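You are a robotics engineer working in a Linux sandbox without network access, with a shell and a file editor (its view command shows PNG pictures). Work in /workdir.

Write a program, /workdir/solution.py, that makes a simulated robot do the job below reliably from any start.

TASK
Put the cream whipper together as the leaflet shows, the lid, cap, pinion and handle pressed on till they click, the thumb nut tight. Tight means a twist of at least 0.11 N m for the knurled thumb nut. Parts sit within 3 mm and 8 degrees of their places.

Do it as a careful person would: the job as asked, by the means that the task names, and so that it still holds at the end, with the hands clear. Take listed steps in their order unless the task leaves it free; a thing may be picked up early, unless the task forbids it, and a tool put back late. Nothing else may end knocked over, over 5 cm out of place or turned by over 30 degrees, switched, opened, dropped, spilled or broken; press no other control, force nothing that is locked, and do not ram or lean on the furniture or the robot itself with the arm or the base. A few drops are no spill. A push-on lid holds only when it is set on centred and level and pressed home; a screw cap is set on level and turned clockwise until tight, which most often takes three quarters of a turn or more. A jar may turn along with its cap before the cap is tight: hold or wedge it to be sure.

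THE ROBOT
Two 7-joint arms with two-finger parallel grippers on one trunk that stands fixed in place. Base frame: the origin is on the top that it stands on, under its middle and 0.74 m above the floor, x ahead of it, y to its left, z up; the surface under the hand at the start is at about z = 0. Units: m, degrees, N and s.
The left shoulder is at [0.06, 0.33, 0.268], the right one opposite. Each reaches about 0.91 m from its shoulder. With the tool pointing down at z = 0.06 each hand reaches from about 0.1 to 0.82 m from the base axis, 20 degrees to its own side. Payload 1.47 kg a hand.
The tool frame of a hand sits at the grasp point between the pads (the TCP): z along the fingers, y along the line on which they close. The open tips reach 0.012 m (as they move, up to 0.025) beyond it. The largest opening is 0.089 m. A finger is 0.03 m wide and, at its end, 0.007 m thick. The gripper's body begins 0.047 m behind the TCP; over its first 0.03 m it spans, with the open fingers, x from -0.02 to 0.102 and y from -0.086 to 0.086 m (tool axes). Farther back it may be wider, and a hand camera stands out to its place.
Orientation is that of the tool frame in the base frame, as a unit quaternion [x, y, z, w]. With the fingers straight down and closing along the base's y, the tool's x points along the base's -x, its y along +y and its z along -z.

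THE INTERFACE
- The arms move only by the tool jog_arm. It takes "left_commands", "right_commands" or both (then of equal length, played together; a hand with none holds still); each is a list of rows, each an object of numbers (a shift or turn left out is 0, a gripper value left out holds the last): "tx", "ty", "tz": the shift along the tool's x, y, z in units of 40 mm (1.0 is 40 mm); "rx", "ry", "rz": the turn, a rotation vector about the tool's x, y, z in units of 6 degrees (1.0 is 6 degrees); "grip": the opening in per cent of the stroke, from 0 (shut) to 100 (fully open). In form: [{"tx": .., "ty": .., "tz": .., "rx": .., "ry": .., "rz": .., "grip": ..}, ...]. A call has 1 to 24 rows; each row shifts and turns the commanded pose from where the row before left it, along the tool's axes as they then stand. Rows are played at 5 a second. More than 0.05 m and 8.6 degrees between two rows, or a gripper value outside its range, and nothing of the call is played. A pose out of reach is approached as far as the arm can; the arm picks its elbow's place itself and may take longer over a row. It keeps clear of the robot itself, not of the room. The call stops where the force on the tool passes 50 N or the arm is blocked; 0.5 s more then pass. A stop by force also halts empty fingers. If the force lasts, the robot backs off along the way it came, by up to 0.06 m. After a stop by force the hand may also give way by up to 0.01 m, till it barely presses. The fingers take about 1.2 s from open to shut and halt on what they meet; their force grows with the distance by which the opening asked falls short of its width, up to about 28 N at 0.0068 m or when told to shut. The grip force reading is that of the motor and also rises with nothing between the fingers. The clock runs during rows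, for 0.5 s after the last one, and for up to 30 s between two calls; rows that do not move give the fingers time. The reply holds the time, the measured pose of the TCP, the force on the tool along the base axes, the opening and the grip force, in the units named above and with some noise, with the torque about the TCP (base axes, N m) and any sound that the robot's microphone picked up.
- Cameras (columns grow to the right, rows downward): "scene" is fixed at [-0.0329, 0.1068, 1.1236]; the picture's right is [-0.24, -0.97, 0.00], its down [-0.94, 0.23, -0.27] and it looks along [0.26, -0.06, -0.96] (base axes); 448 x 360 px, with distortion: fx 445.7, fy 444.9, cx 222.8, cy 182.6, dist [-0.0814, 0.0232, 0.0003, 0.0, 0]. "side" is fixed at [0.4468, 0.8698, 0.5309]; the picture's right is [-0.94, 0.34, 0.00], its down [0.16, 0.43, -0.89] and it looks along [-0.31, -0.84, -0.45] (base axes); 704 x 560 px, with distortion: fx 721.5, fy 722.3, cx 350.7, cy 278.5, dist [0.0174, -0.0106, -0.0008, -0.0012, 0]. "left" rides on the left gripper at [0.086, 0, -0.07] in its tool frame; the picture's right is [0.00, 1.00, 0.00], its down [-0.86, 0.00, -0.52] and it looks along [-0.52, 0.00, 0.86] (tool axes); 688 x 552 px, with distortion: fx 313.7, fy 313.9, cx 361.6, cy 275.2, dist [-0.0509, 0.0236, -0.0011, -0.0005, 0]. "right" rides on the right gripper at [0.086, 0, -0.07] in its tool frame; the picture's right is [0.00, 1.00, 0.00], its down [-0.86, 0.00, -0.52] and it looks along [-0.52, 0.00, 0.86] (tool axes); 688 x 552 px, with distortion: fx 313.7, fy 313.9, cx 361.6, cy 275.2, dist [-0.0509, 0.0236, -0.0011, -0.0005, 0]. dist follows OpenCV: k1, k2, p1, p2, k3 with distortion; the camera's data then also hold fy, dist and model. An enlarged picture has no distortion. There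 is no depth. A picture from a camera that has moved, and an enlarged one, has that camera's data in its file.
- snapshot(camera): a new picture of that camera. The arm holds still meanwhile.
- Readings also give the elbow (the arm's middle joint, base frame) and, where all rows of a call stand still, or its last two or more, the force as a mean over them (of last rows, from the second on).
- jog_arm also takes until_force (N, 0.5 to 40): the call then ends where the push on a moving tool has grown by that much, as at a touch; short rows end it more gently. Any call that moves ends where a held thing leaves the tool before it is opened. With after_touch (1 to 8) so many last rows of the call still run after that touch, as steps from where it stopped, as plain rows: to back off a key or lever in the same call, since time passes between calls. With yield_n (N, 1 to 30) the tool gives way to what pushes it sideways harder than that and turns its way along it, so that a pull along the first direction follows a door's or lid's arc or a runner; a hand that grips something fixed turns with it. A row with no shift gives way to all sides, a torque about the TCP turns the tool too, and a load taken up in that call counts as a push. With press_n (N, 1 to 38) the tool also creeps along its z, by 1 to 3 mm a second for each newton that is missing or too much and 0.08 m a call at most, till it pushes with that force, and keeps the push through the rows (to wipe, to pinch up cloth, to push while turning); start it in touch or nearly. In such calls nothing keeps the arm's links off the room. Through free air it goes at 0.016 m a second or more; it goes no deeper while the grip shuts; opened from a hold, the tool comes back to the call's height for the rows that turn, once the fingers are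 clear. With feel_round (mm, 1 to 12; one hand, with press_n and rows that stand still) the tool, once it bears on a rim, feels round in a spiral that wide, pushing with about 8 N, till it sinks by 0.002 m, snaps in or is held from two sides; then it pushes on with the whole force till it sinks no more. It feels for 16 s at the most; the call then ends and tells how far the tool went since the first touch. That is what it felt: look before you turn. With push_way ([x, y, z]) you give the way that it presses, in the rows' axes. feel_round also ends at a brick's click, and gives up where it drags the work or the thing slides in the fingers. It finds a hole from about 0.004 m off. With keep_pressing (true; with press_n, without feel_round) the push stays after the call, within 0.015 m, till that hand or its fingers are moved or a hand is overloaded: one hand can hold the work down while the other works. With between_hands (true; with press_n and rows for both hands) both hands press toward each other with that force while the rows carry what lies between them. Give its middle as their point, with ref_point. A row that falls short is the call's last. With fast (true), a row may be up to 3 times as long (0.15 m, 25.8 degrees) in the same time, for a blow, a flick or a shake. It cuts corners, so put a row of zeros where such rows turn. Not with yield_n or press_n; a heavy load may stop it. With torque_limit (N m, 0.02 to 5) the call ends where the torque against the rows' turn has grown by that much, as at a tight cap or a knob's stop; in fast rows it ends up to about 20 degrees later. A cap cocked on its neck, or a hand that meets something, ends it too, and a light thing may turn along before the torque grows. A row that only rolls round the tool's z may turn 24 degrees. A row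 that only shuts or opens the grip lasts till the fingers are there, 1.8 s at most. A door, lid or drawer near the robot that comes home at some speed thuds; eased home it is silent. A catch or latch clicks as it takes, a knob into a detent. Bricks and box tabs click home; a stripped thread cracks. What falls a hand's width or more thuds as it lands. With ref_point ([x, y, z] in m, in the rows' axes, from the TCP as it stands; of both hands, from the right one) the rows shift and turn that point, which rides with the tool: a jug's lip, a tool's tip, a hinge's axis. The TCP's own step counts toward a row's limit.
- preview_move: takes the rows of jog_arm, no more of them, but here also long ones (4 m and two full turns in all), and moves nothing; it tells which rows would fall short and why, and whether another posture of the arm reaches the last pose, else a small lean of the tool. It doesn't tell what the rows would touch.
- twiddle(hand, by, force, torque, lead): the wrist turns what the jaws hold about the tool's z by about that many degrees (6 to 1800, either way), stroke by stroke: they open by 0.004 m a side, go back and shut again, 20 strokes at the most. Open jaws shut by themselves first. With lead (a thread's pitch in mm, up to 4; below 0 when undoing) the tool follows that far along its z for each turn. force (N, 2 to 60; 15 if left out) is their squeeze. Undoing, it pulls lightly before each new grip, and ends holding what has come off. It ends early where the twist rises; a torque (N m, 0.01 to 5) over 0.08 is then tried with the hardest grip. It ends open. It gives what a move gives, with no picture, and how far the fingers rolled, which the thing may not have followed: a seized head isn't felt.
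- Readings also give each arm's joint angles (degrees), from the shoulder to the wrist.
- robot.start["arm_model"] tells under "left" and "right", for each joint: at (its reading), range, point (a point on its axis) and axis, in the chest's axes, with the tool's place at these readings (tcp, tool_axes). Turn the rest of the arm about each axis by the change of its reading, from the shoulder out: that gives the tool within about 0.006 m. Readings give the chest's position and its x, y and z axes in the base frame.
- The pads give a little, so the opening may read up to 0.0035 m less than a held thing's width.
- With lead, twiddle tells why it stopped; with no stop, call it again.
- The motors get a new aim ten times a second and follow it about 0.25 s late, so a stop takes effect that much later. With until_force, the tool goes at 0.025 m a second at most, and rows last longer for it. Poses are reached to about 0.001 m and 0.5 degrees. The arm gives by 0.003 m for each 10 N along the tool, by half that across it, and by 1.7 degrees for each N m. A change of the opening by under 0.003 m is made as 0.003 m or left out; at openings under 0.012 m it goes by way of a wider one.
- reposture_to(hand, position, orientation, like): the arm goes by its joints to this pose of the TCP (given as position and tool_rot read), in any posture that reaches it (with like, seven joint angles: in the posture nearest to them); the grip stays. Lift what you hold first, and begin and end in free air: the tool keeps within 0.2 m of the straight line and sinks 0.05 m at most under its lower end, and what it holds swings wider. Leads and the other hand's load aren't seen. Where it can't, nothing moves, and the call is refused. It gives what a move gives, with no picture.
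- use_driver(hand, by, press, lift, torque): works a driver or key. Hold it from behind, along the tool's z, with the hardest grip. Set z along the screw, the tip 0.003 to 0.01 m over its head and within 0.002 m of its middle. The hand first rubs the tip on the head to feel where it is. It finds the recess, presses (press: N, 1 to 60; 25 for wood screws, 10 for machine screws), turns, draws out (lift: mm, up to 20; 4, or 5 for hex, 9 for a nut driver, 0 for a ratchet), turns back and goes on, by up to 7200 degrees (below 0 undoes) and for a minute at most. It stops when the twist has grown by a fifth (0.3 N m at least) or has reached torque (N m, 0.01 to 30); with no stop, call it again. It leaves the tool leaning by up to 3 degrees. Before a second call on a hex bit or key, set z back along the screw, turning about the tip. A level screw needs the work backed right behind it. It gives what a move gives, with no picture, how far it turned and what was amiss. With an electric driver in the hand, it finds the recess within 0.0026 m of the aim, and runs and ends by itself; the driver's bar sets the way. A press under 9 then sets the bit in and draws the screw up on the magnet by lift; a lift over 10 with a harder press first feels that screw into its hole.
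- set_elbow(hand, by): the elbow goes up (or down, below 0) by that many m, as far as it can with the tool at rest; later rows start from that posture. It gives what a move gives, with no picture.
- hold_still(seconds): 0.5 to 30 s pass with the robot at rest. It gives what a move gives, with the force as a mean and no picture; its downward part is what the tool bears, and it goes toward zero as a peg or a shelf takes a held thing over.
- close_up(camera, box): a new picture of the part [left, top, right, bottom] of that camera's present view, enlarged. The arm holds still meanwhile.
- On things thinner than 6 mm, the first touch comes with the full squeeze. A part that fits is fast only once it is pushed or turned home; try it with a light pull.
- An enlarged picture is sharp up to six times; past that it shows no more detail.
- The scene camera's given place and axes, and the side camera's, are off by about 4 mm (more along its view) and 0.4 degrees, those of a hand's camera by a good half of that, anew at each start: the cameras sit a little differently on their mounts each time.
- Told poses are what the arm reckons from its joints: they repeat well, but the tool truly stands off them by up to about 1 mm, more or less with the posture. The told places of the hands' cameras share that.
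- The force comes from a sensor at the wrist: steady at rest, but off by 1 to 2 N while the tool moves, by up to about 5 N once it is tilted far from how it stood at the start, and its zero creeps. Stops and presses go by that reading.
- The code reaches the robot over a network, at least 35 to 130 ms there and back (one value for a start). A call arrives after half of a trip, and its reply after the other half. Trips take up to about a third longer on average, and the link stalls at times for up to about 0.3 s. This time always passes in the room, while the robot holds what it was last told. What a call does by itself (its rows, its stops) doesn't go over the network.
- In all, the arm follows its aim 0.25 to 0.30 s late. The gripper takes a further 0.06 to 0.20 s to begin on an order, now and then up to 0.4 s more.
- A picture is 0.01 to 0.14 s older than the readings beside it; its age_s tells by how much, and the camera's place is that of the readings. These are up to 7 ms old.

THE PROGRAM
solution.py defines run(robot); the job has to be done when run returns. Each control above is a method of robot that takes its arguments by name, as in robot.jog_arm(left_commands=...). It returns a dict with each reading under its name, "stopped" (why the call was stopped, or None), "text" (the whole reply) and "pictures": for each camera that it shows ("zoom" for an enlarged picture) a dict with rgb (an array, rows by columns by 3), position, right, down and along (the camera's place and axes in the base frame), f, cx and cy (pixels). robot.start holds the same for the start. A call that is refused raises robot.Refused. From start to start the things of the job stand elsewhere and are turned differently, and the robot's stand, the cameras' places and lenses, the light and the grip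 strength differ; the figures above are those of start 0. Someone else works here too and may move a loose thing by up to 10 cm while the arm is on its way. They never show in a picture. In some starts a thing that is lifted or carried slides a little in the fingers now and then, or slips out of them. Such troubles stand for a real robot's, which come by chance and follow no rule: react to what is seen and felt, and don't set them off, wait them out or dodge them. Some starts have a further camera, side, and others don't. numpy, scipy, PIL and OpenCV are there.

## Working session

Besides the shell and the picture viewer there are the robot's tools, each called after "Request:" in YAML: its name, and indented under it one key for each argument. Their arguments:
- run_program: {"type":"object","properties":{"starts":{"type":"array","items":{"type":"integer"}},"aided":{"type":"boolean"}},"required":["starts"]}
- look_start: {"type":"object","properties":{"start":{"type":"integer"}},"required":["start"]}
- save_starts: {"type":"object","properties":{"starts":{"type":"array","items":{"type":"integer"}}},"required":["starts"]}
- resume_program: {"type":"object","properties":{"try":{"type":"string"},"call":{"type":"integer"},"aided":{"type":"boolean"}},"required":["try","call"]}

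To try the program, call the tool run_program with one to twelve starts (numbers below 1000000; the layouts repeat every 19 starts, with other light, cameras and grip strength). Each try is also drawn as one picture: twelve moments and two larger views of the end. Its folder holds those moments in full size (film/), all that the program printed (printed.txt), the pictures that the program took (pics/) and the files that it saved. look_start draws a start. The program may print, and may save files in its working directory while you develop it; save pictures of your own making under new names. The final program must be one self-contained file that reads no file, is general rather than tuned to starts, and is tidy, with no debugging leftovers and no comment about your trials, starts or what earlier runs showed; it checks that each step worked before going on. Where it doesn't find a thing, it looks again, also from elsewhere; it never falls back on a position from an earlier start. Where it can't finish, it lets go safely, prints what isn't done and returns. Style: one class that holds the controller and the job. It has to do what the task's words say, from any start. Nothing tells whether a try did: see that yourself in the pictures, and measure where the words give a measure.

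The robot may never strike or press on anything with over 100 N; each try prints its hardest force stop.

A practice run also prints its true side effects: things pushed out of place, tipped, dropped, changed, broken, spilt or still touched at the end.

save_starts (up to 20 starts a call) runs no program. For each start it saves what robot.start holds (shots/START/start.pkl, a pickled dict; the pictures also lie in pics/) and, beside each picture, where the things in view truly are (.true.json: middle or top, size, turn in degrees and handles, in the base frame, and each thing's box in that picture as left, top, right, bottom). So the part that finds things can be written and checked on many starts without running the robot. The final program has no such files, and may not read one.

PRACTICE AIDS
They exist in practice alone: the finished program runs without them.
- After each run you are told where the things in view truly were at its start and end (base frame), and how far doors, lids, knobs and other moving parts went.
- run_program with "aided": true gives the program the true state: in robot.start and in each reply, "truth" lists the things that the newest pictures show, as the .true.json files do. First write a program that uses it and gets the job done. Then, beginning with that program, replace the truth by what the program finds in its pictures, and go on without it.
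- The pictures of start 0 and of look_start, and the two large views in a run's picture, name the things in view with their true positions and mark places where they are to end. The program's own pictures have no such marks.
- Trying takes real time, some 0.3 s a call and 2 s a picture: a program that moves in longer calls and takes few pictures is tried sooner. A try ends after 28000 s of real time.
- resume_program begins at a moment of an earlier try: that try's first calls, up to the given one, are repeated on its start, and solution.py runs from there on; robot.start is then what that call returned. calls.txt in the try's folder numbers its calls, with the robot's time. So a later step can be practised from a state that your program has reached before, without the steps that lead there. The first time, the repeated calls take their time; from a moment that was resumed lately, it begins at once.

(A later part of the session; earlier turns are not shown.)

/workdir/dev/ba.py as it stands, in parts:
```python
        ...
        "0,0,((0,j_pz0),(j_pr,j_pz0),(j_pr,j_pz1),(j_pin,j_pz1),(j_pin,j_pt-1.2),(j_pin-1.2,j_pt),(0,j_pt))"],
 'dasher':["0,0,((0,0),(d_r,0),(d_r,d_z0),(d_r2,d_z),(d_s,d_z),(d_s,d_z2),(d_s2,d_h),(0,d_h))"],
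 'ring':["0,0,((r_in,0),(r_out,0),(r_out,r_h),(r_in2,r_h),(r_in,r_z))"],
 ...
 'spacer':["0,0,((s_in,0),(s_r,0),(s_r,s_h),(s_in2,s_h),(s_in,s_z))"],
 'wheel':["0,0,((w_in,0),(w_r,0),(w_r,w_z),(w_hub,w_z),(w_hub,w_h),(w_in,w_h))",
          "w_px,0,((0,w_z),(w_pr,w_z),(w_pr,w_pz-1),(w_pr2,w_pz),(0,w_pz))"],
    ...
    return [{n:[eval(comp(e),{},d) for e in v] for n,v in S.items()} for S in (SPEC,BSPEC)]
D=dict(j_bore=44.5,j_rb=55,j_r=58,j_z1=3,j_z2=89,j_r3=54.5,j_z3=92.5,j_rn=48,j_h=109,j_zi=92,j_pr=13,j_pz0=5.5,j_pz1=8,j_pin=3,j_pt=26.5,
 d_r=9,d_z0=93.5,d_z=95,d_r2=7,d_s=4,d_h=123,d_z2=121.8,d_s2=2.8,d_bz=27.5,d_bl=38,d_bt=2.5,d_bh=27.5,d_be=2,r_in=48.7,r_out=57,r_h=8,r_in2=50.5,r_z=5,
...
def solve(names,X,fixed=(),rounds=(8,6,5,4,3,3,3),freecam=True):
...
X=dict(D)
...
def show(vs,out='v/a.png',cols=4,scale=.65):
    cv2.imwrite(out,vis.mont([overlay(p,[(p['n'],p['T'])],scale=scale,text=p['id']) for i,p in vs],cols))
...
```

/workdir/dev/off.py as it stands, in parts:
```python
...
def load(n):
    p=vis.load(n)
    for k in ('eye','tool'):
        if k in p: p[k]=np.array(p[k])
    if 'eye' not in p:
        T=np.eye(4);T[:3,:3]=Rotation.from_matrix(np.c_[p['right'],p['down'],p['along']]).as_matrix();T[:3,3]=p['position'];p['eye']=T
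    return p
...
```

View /workdir/v/a.png

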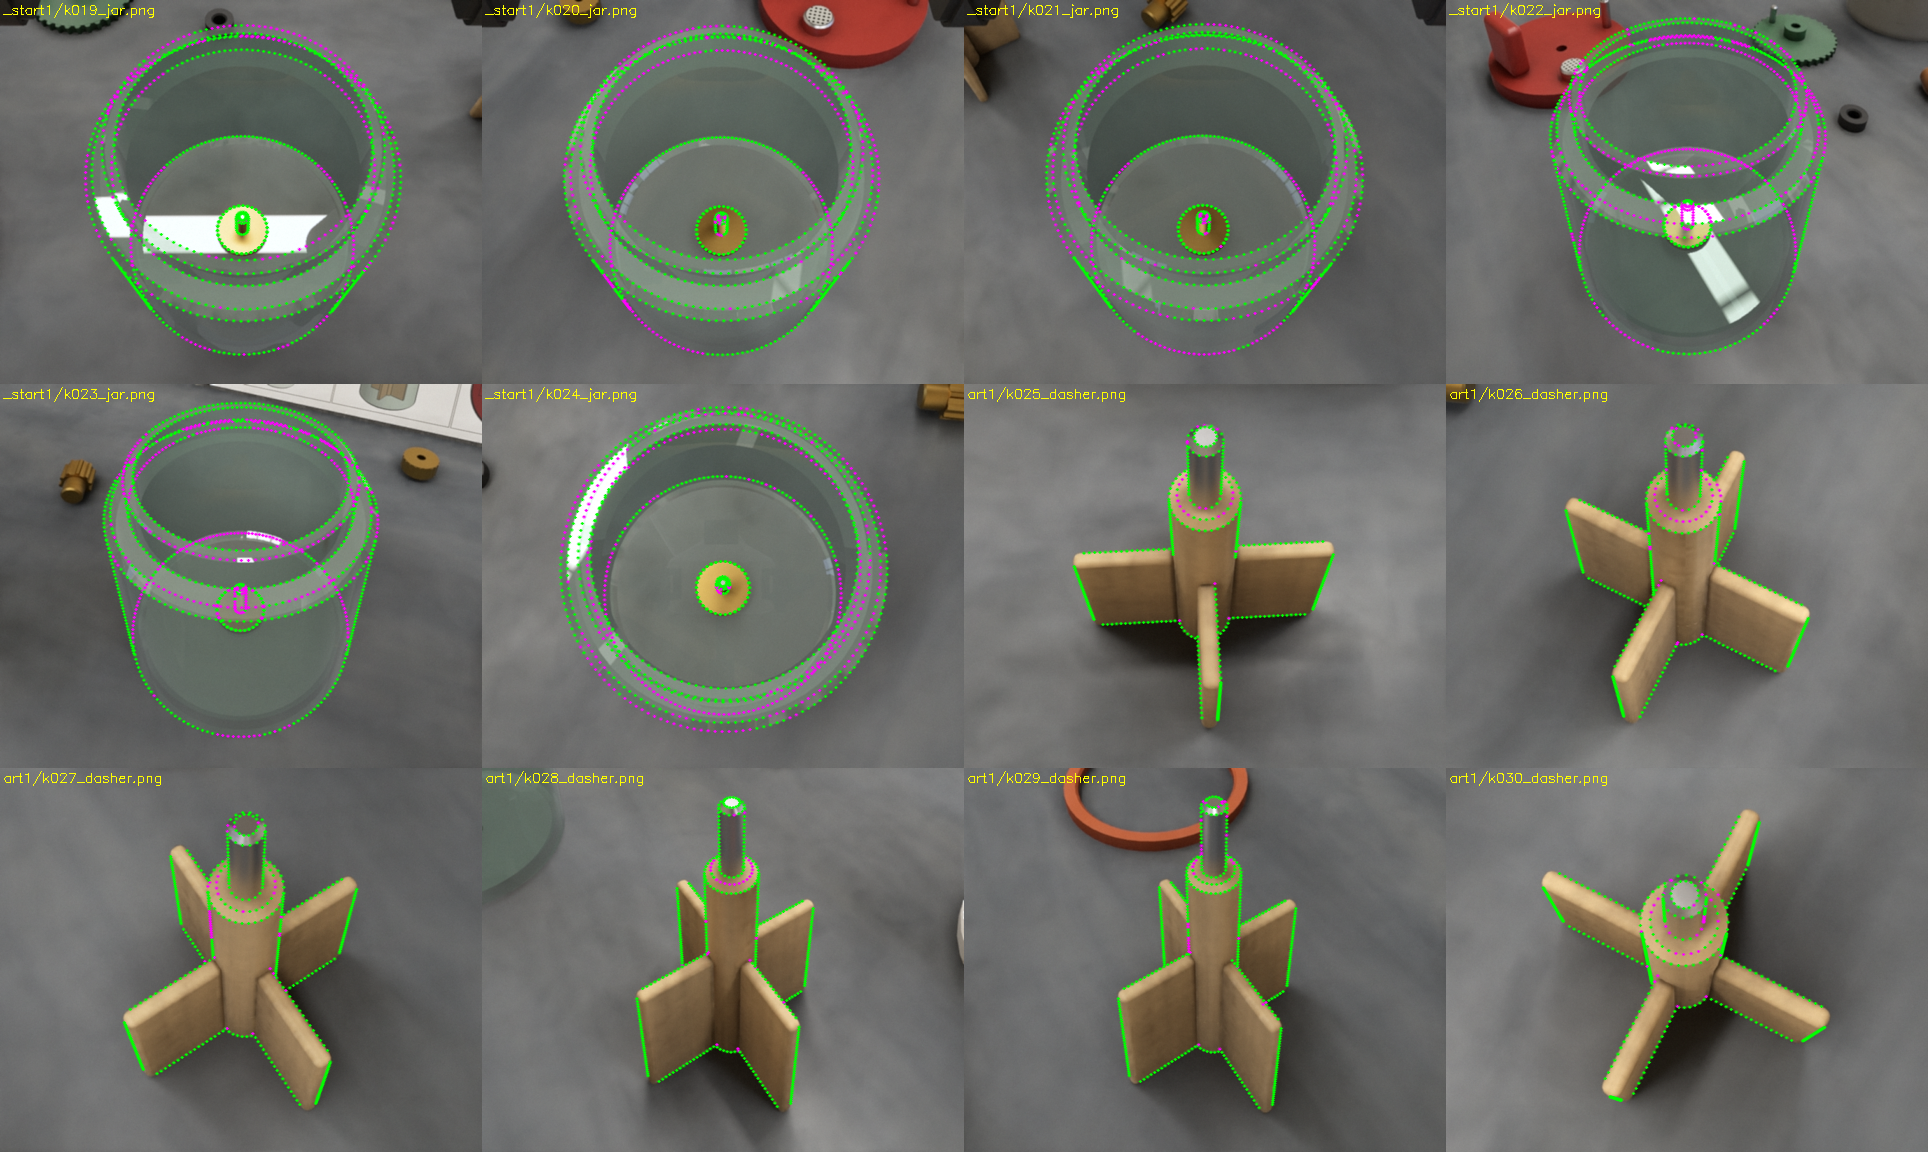

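View /workdir/v/b.png

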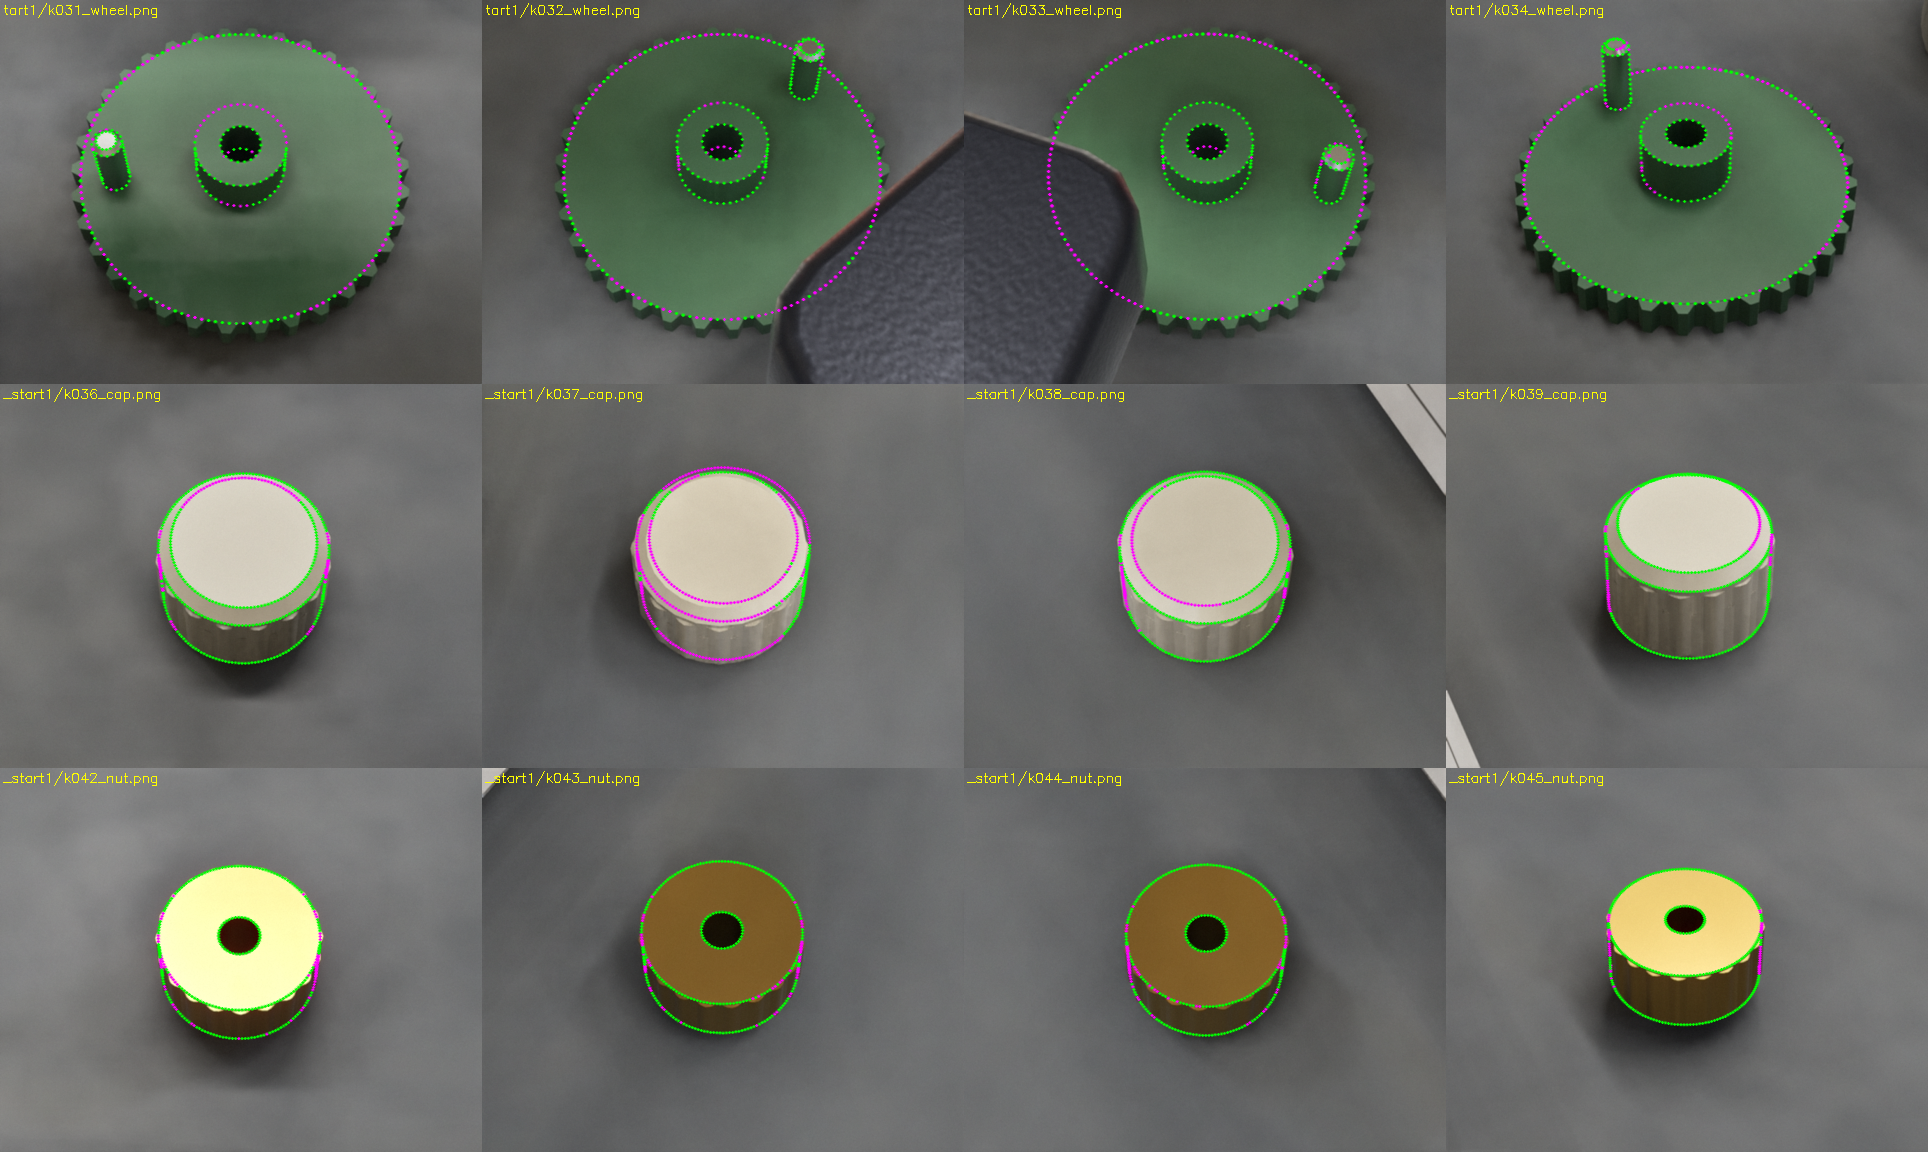

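View /workdir/v/c.png

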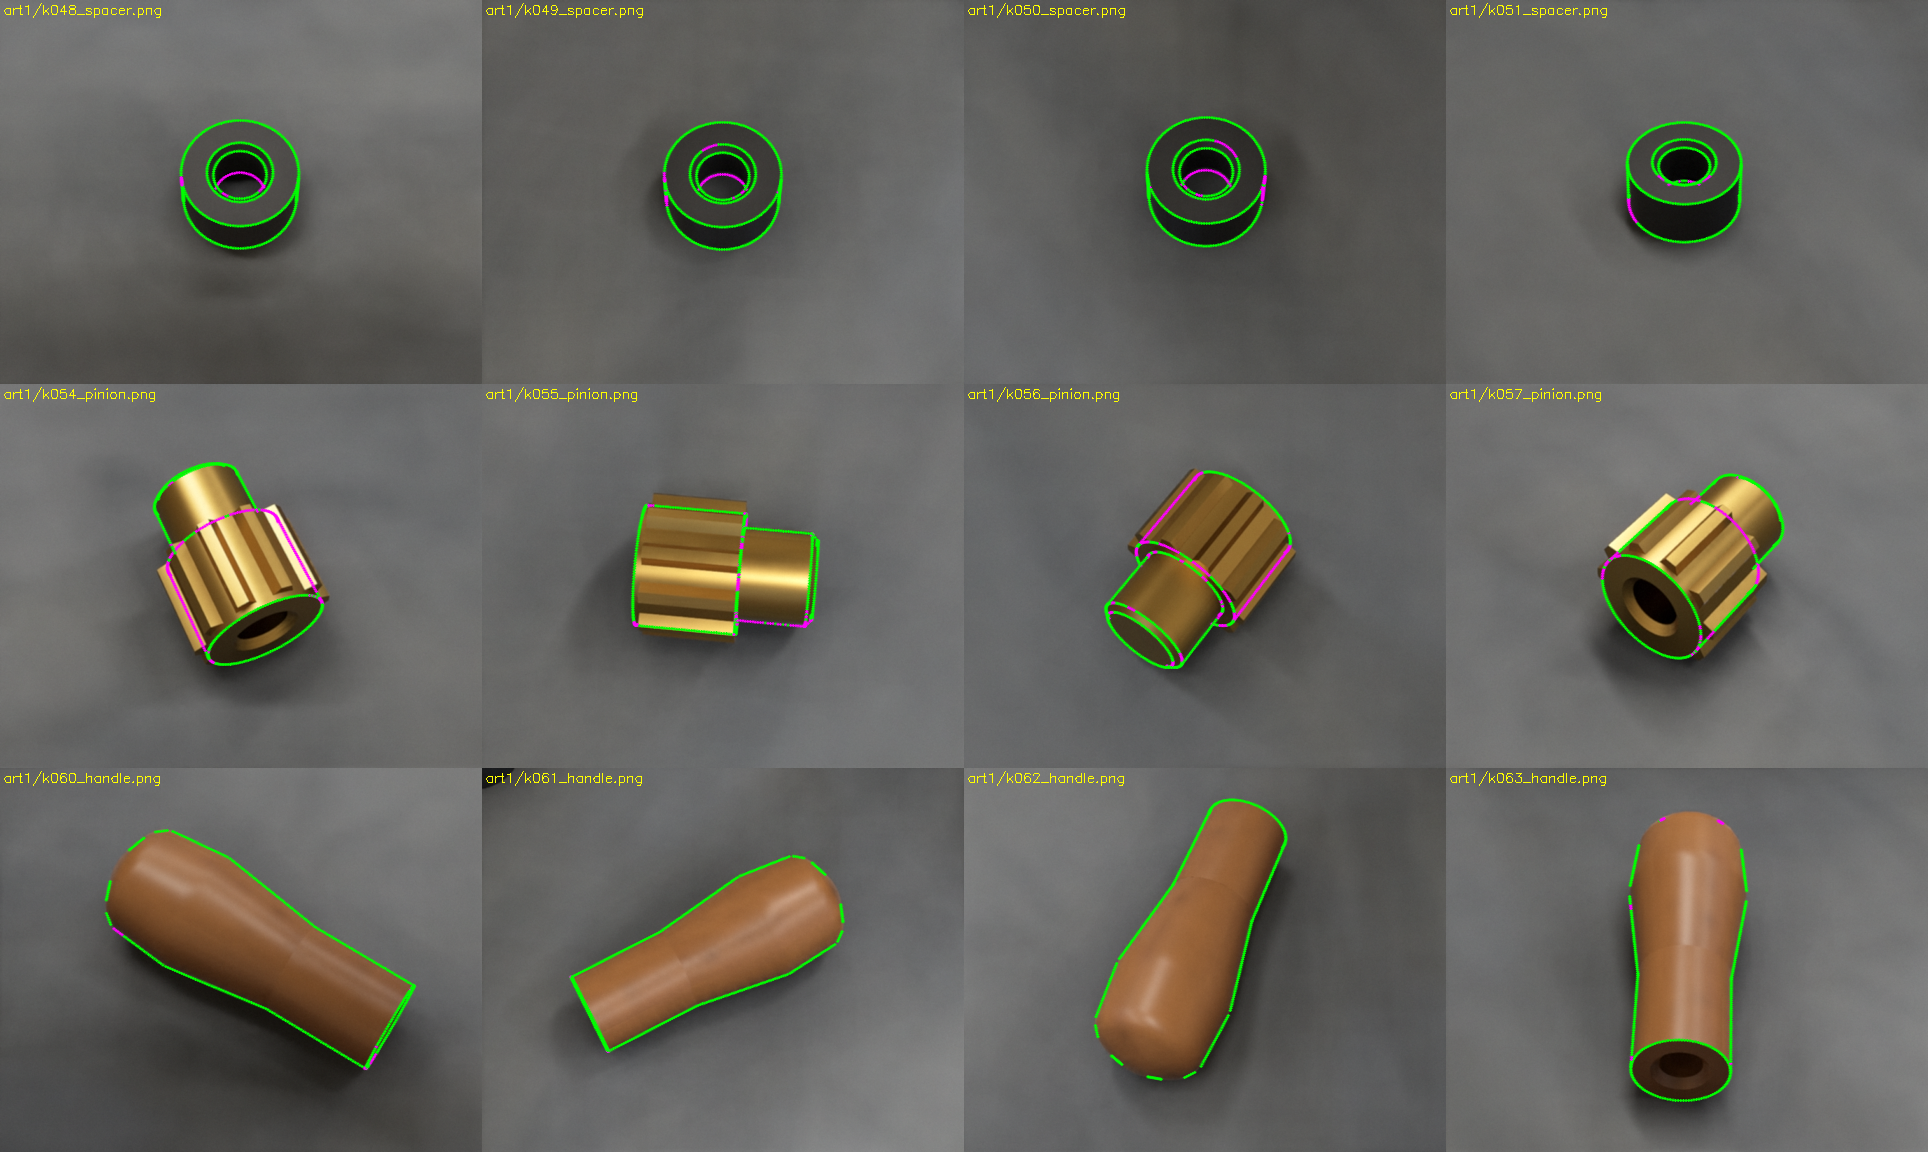

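```bash
cd /workdir && python3 - <<'EOF'
import cv2,numpy as np
ims=[]
for f in ('k020_jar','k023_jar'):
    i=cv2.rotate(cv2.imread(f'runs/008_start1/{f}.png'),cv2.ROTATE_180)[:,90:600]
    i=np.clip((i.astype(float)-55)*2.2,0,255).astype(np.uint8)
    ims.append(cv2.resize(i,None,fx=1.8,fy=1.8,interpolation=cv2.INTER_CUBIC))
cv2.imwrite('v/a.png',np.hstack(ims))
EOF
```

```text
(no output)
```

View /workdir/v/a.png

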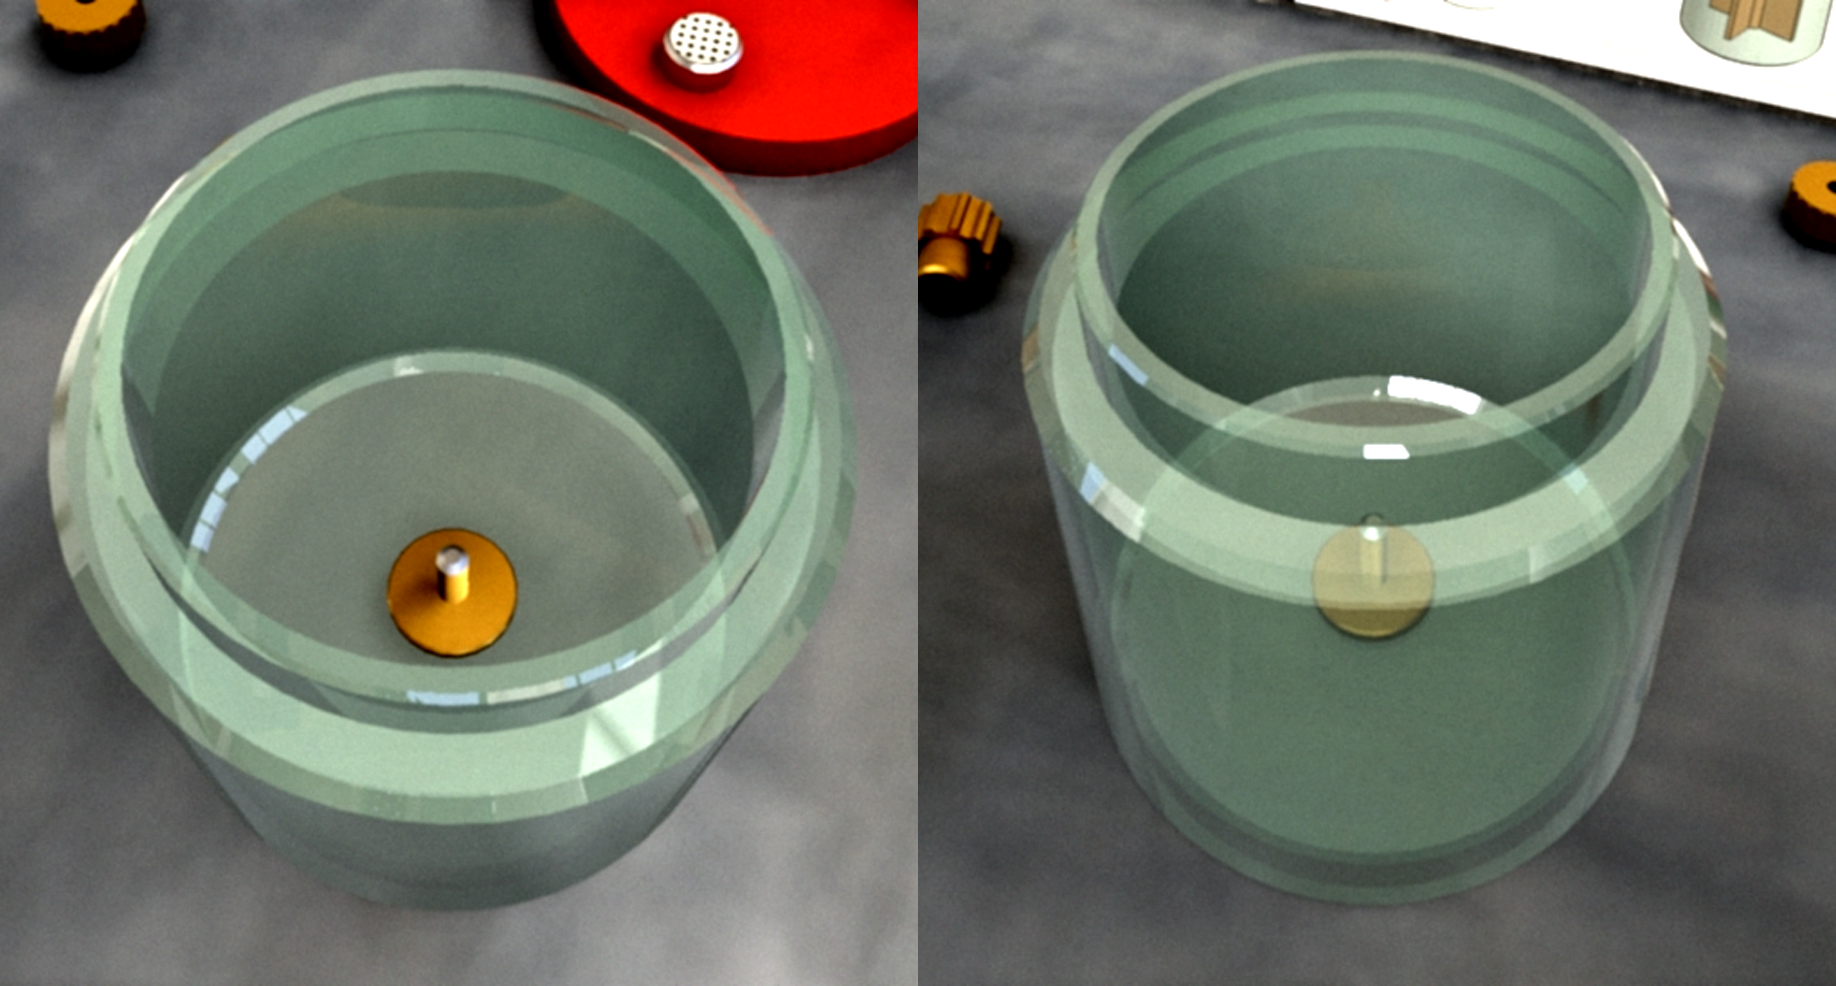

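```bash
cd /workdir && python3 - <<'EOF'
s=open('dev/ba.py').read()
a=s.index(" 'jar':["); b=s.index(" 'dasher':[")
s=s[:a]+''' 'jar':["0,0,((0,0),(j_r,0),(j_r,j_z2),(j_r3,j_z3),(j_rn,j_z3),(j_rn,j_z4),(j_r4,j_h),(j_bore,j_h),(j_bore,j_zi),(j_fr,j_fz),(0,j_fz))",
        "0,0,((0,j_pz1),(j_pr,j_pz1),(j_pin,j_pz1+.01),(j_pin,j_pt-1.),(j_pin-1.,j_pt),(0,j_pt))"],
'''+s[b:]
s=s.replace("j_bore=44.5,j_rb=55,j_r=58,j_z1=3,j_z2=89,j_r3=54.5,j_z3=92.5,j_rn=48,j_h=109,j_zi=92,j_pr=13,j_pz0=5.5,j_pz1=8,j_pin=3,j_pt=26.5","j_bore=44.2,j_r=58.2,j_z2=89,j_r3=55.3,j_z3=92.1,j_rn=48.2,j_z4=106.8,j_r4=47,j_h=108,j_zi=88,j_fr=51,j_fz=6,j_pr=12.8,j_pz1=6.4,j_pin=3,j_pt=24.4")
s=s.replace('''"0,0,((w_in,0),(w_r,0),(w_r,w_z),''','''"0,0,((w_in,w_z-.5),(w_r-2,w_z-.5),(w_r,w_z),''').replace("w_r=33,","w_r=33.5,")
s=s.replace("(j_pr,j_pz1),(j_pin,j_pz1+.01)","(j_pr,j_pz1),(j_pin,j_pz1+.01)")
open('dev/ba.py','w').write(s)
EOF
cat > dev/t.py <<'EOF'
from ba import *
X0=pickle.load(open('/tmp/X.pkl','rb'))
for k in X0:
    if k.startswith('cam'): X[k]=X0[k]
X['wheel0']=.14;X['wheel1']=1;X['jar1']=-1.2
vs=solve(['jar','wheel'],X,freecam=False,rounds=(5,4,3,3,3,3))
f=lambda *ns:[v for v in vs if v[1]['n'] in ns]
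show(f('jar')[1::2]+f('wheel')[1:4],'v/a.png',3,.9)
EOF
time python3 dev/t.py
```

```text
cam [ 1.43 -1.13 -0.83 -0.07 -0.17  0.12]
jar [ 0.15 -1.27  0.    0.    0.    0.  ] j_bore=44.08(0.03) j_r=58.22(0.04) j_z2=89.47(0.09) j_r3=55.21(0.04) j_z3=92.51(0.08) j_rn=48.19(0.03) j_z4=106.77(0.09) j_r4=47.16(0.03) j_h=107.72(0.09) j_zi=88.00(2.00) j_fr=51.14(0.04) j_fz=4.02(0.11) j_pr=12.75(0.03) j_pz1=6.85(0.14) j_pin=2.96(0.04) j_pt=24.32(0.22)
   views [[0.3, -0.1, -0.0], [-0.3, -0.0, -0.3], [-0.0, -0.2, -0.1], [0.3, 0.5, -0.4], [-0.3, -0.3, -0.1], [0.0, 0.2, 0.1]]
wheel [-0.42  1.19 -0.    0.   -0.   -0.32] w_in=4.25(0.02) w_r=34.68(0.06) w_z=6.05(0.36) w_hub=9.54(0.02) w_h=16.21(0.35) w_px=27.05(0.05) w_pr=3.01(0.01) w_pz=23.03(0.34) w_pr2=2.05(0.03)
   views [[-0.0, 0.1, 0.1], [-0.0, -0.1, -0.0], [0.1, -0.2, 0.0], [-0.1, -0.0, 0.1], [0.0, 0.1, -0.1]]
real	0m3.228s
user	0m3.926s
sys	0m0.128s
```

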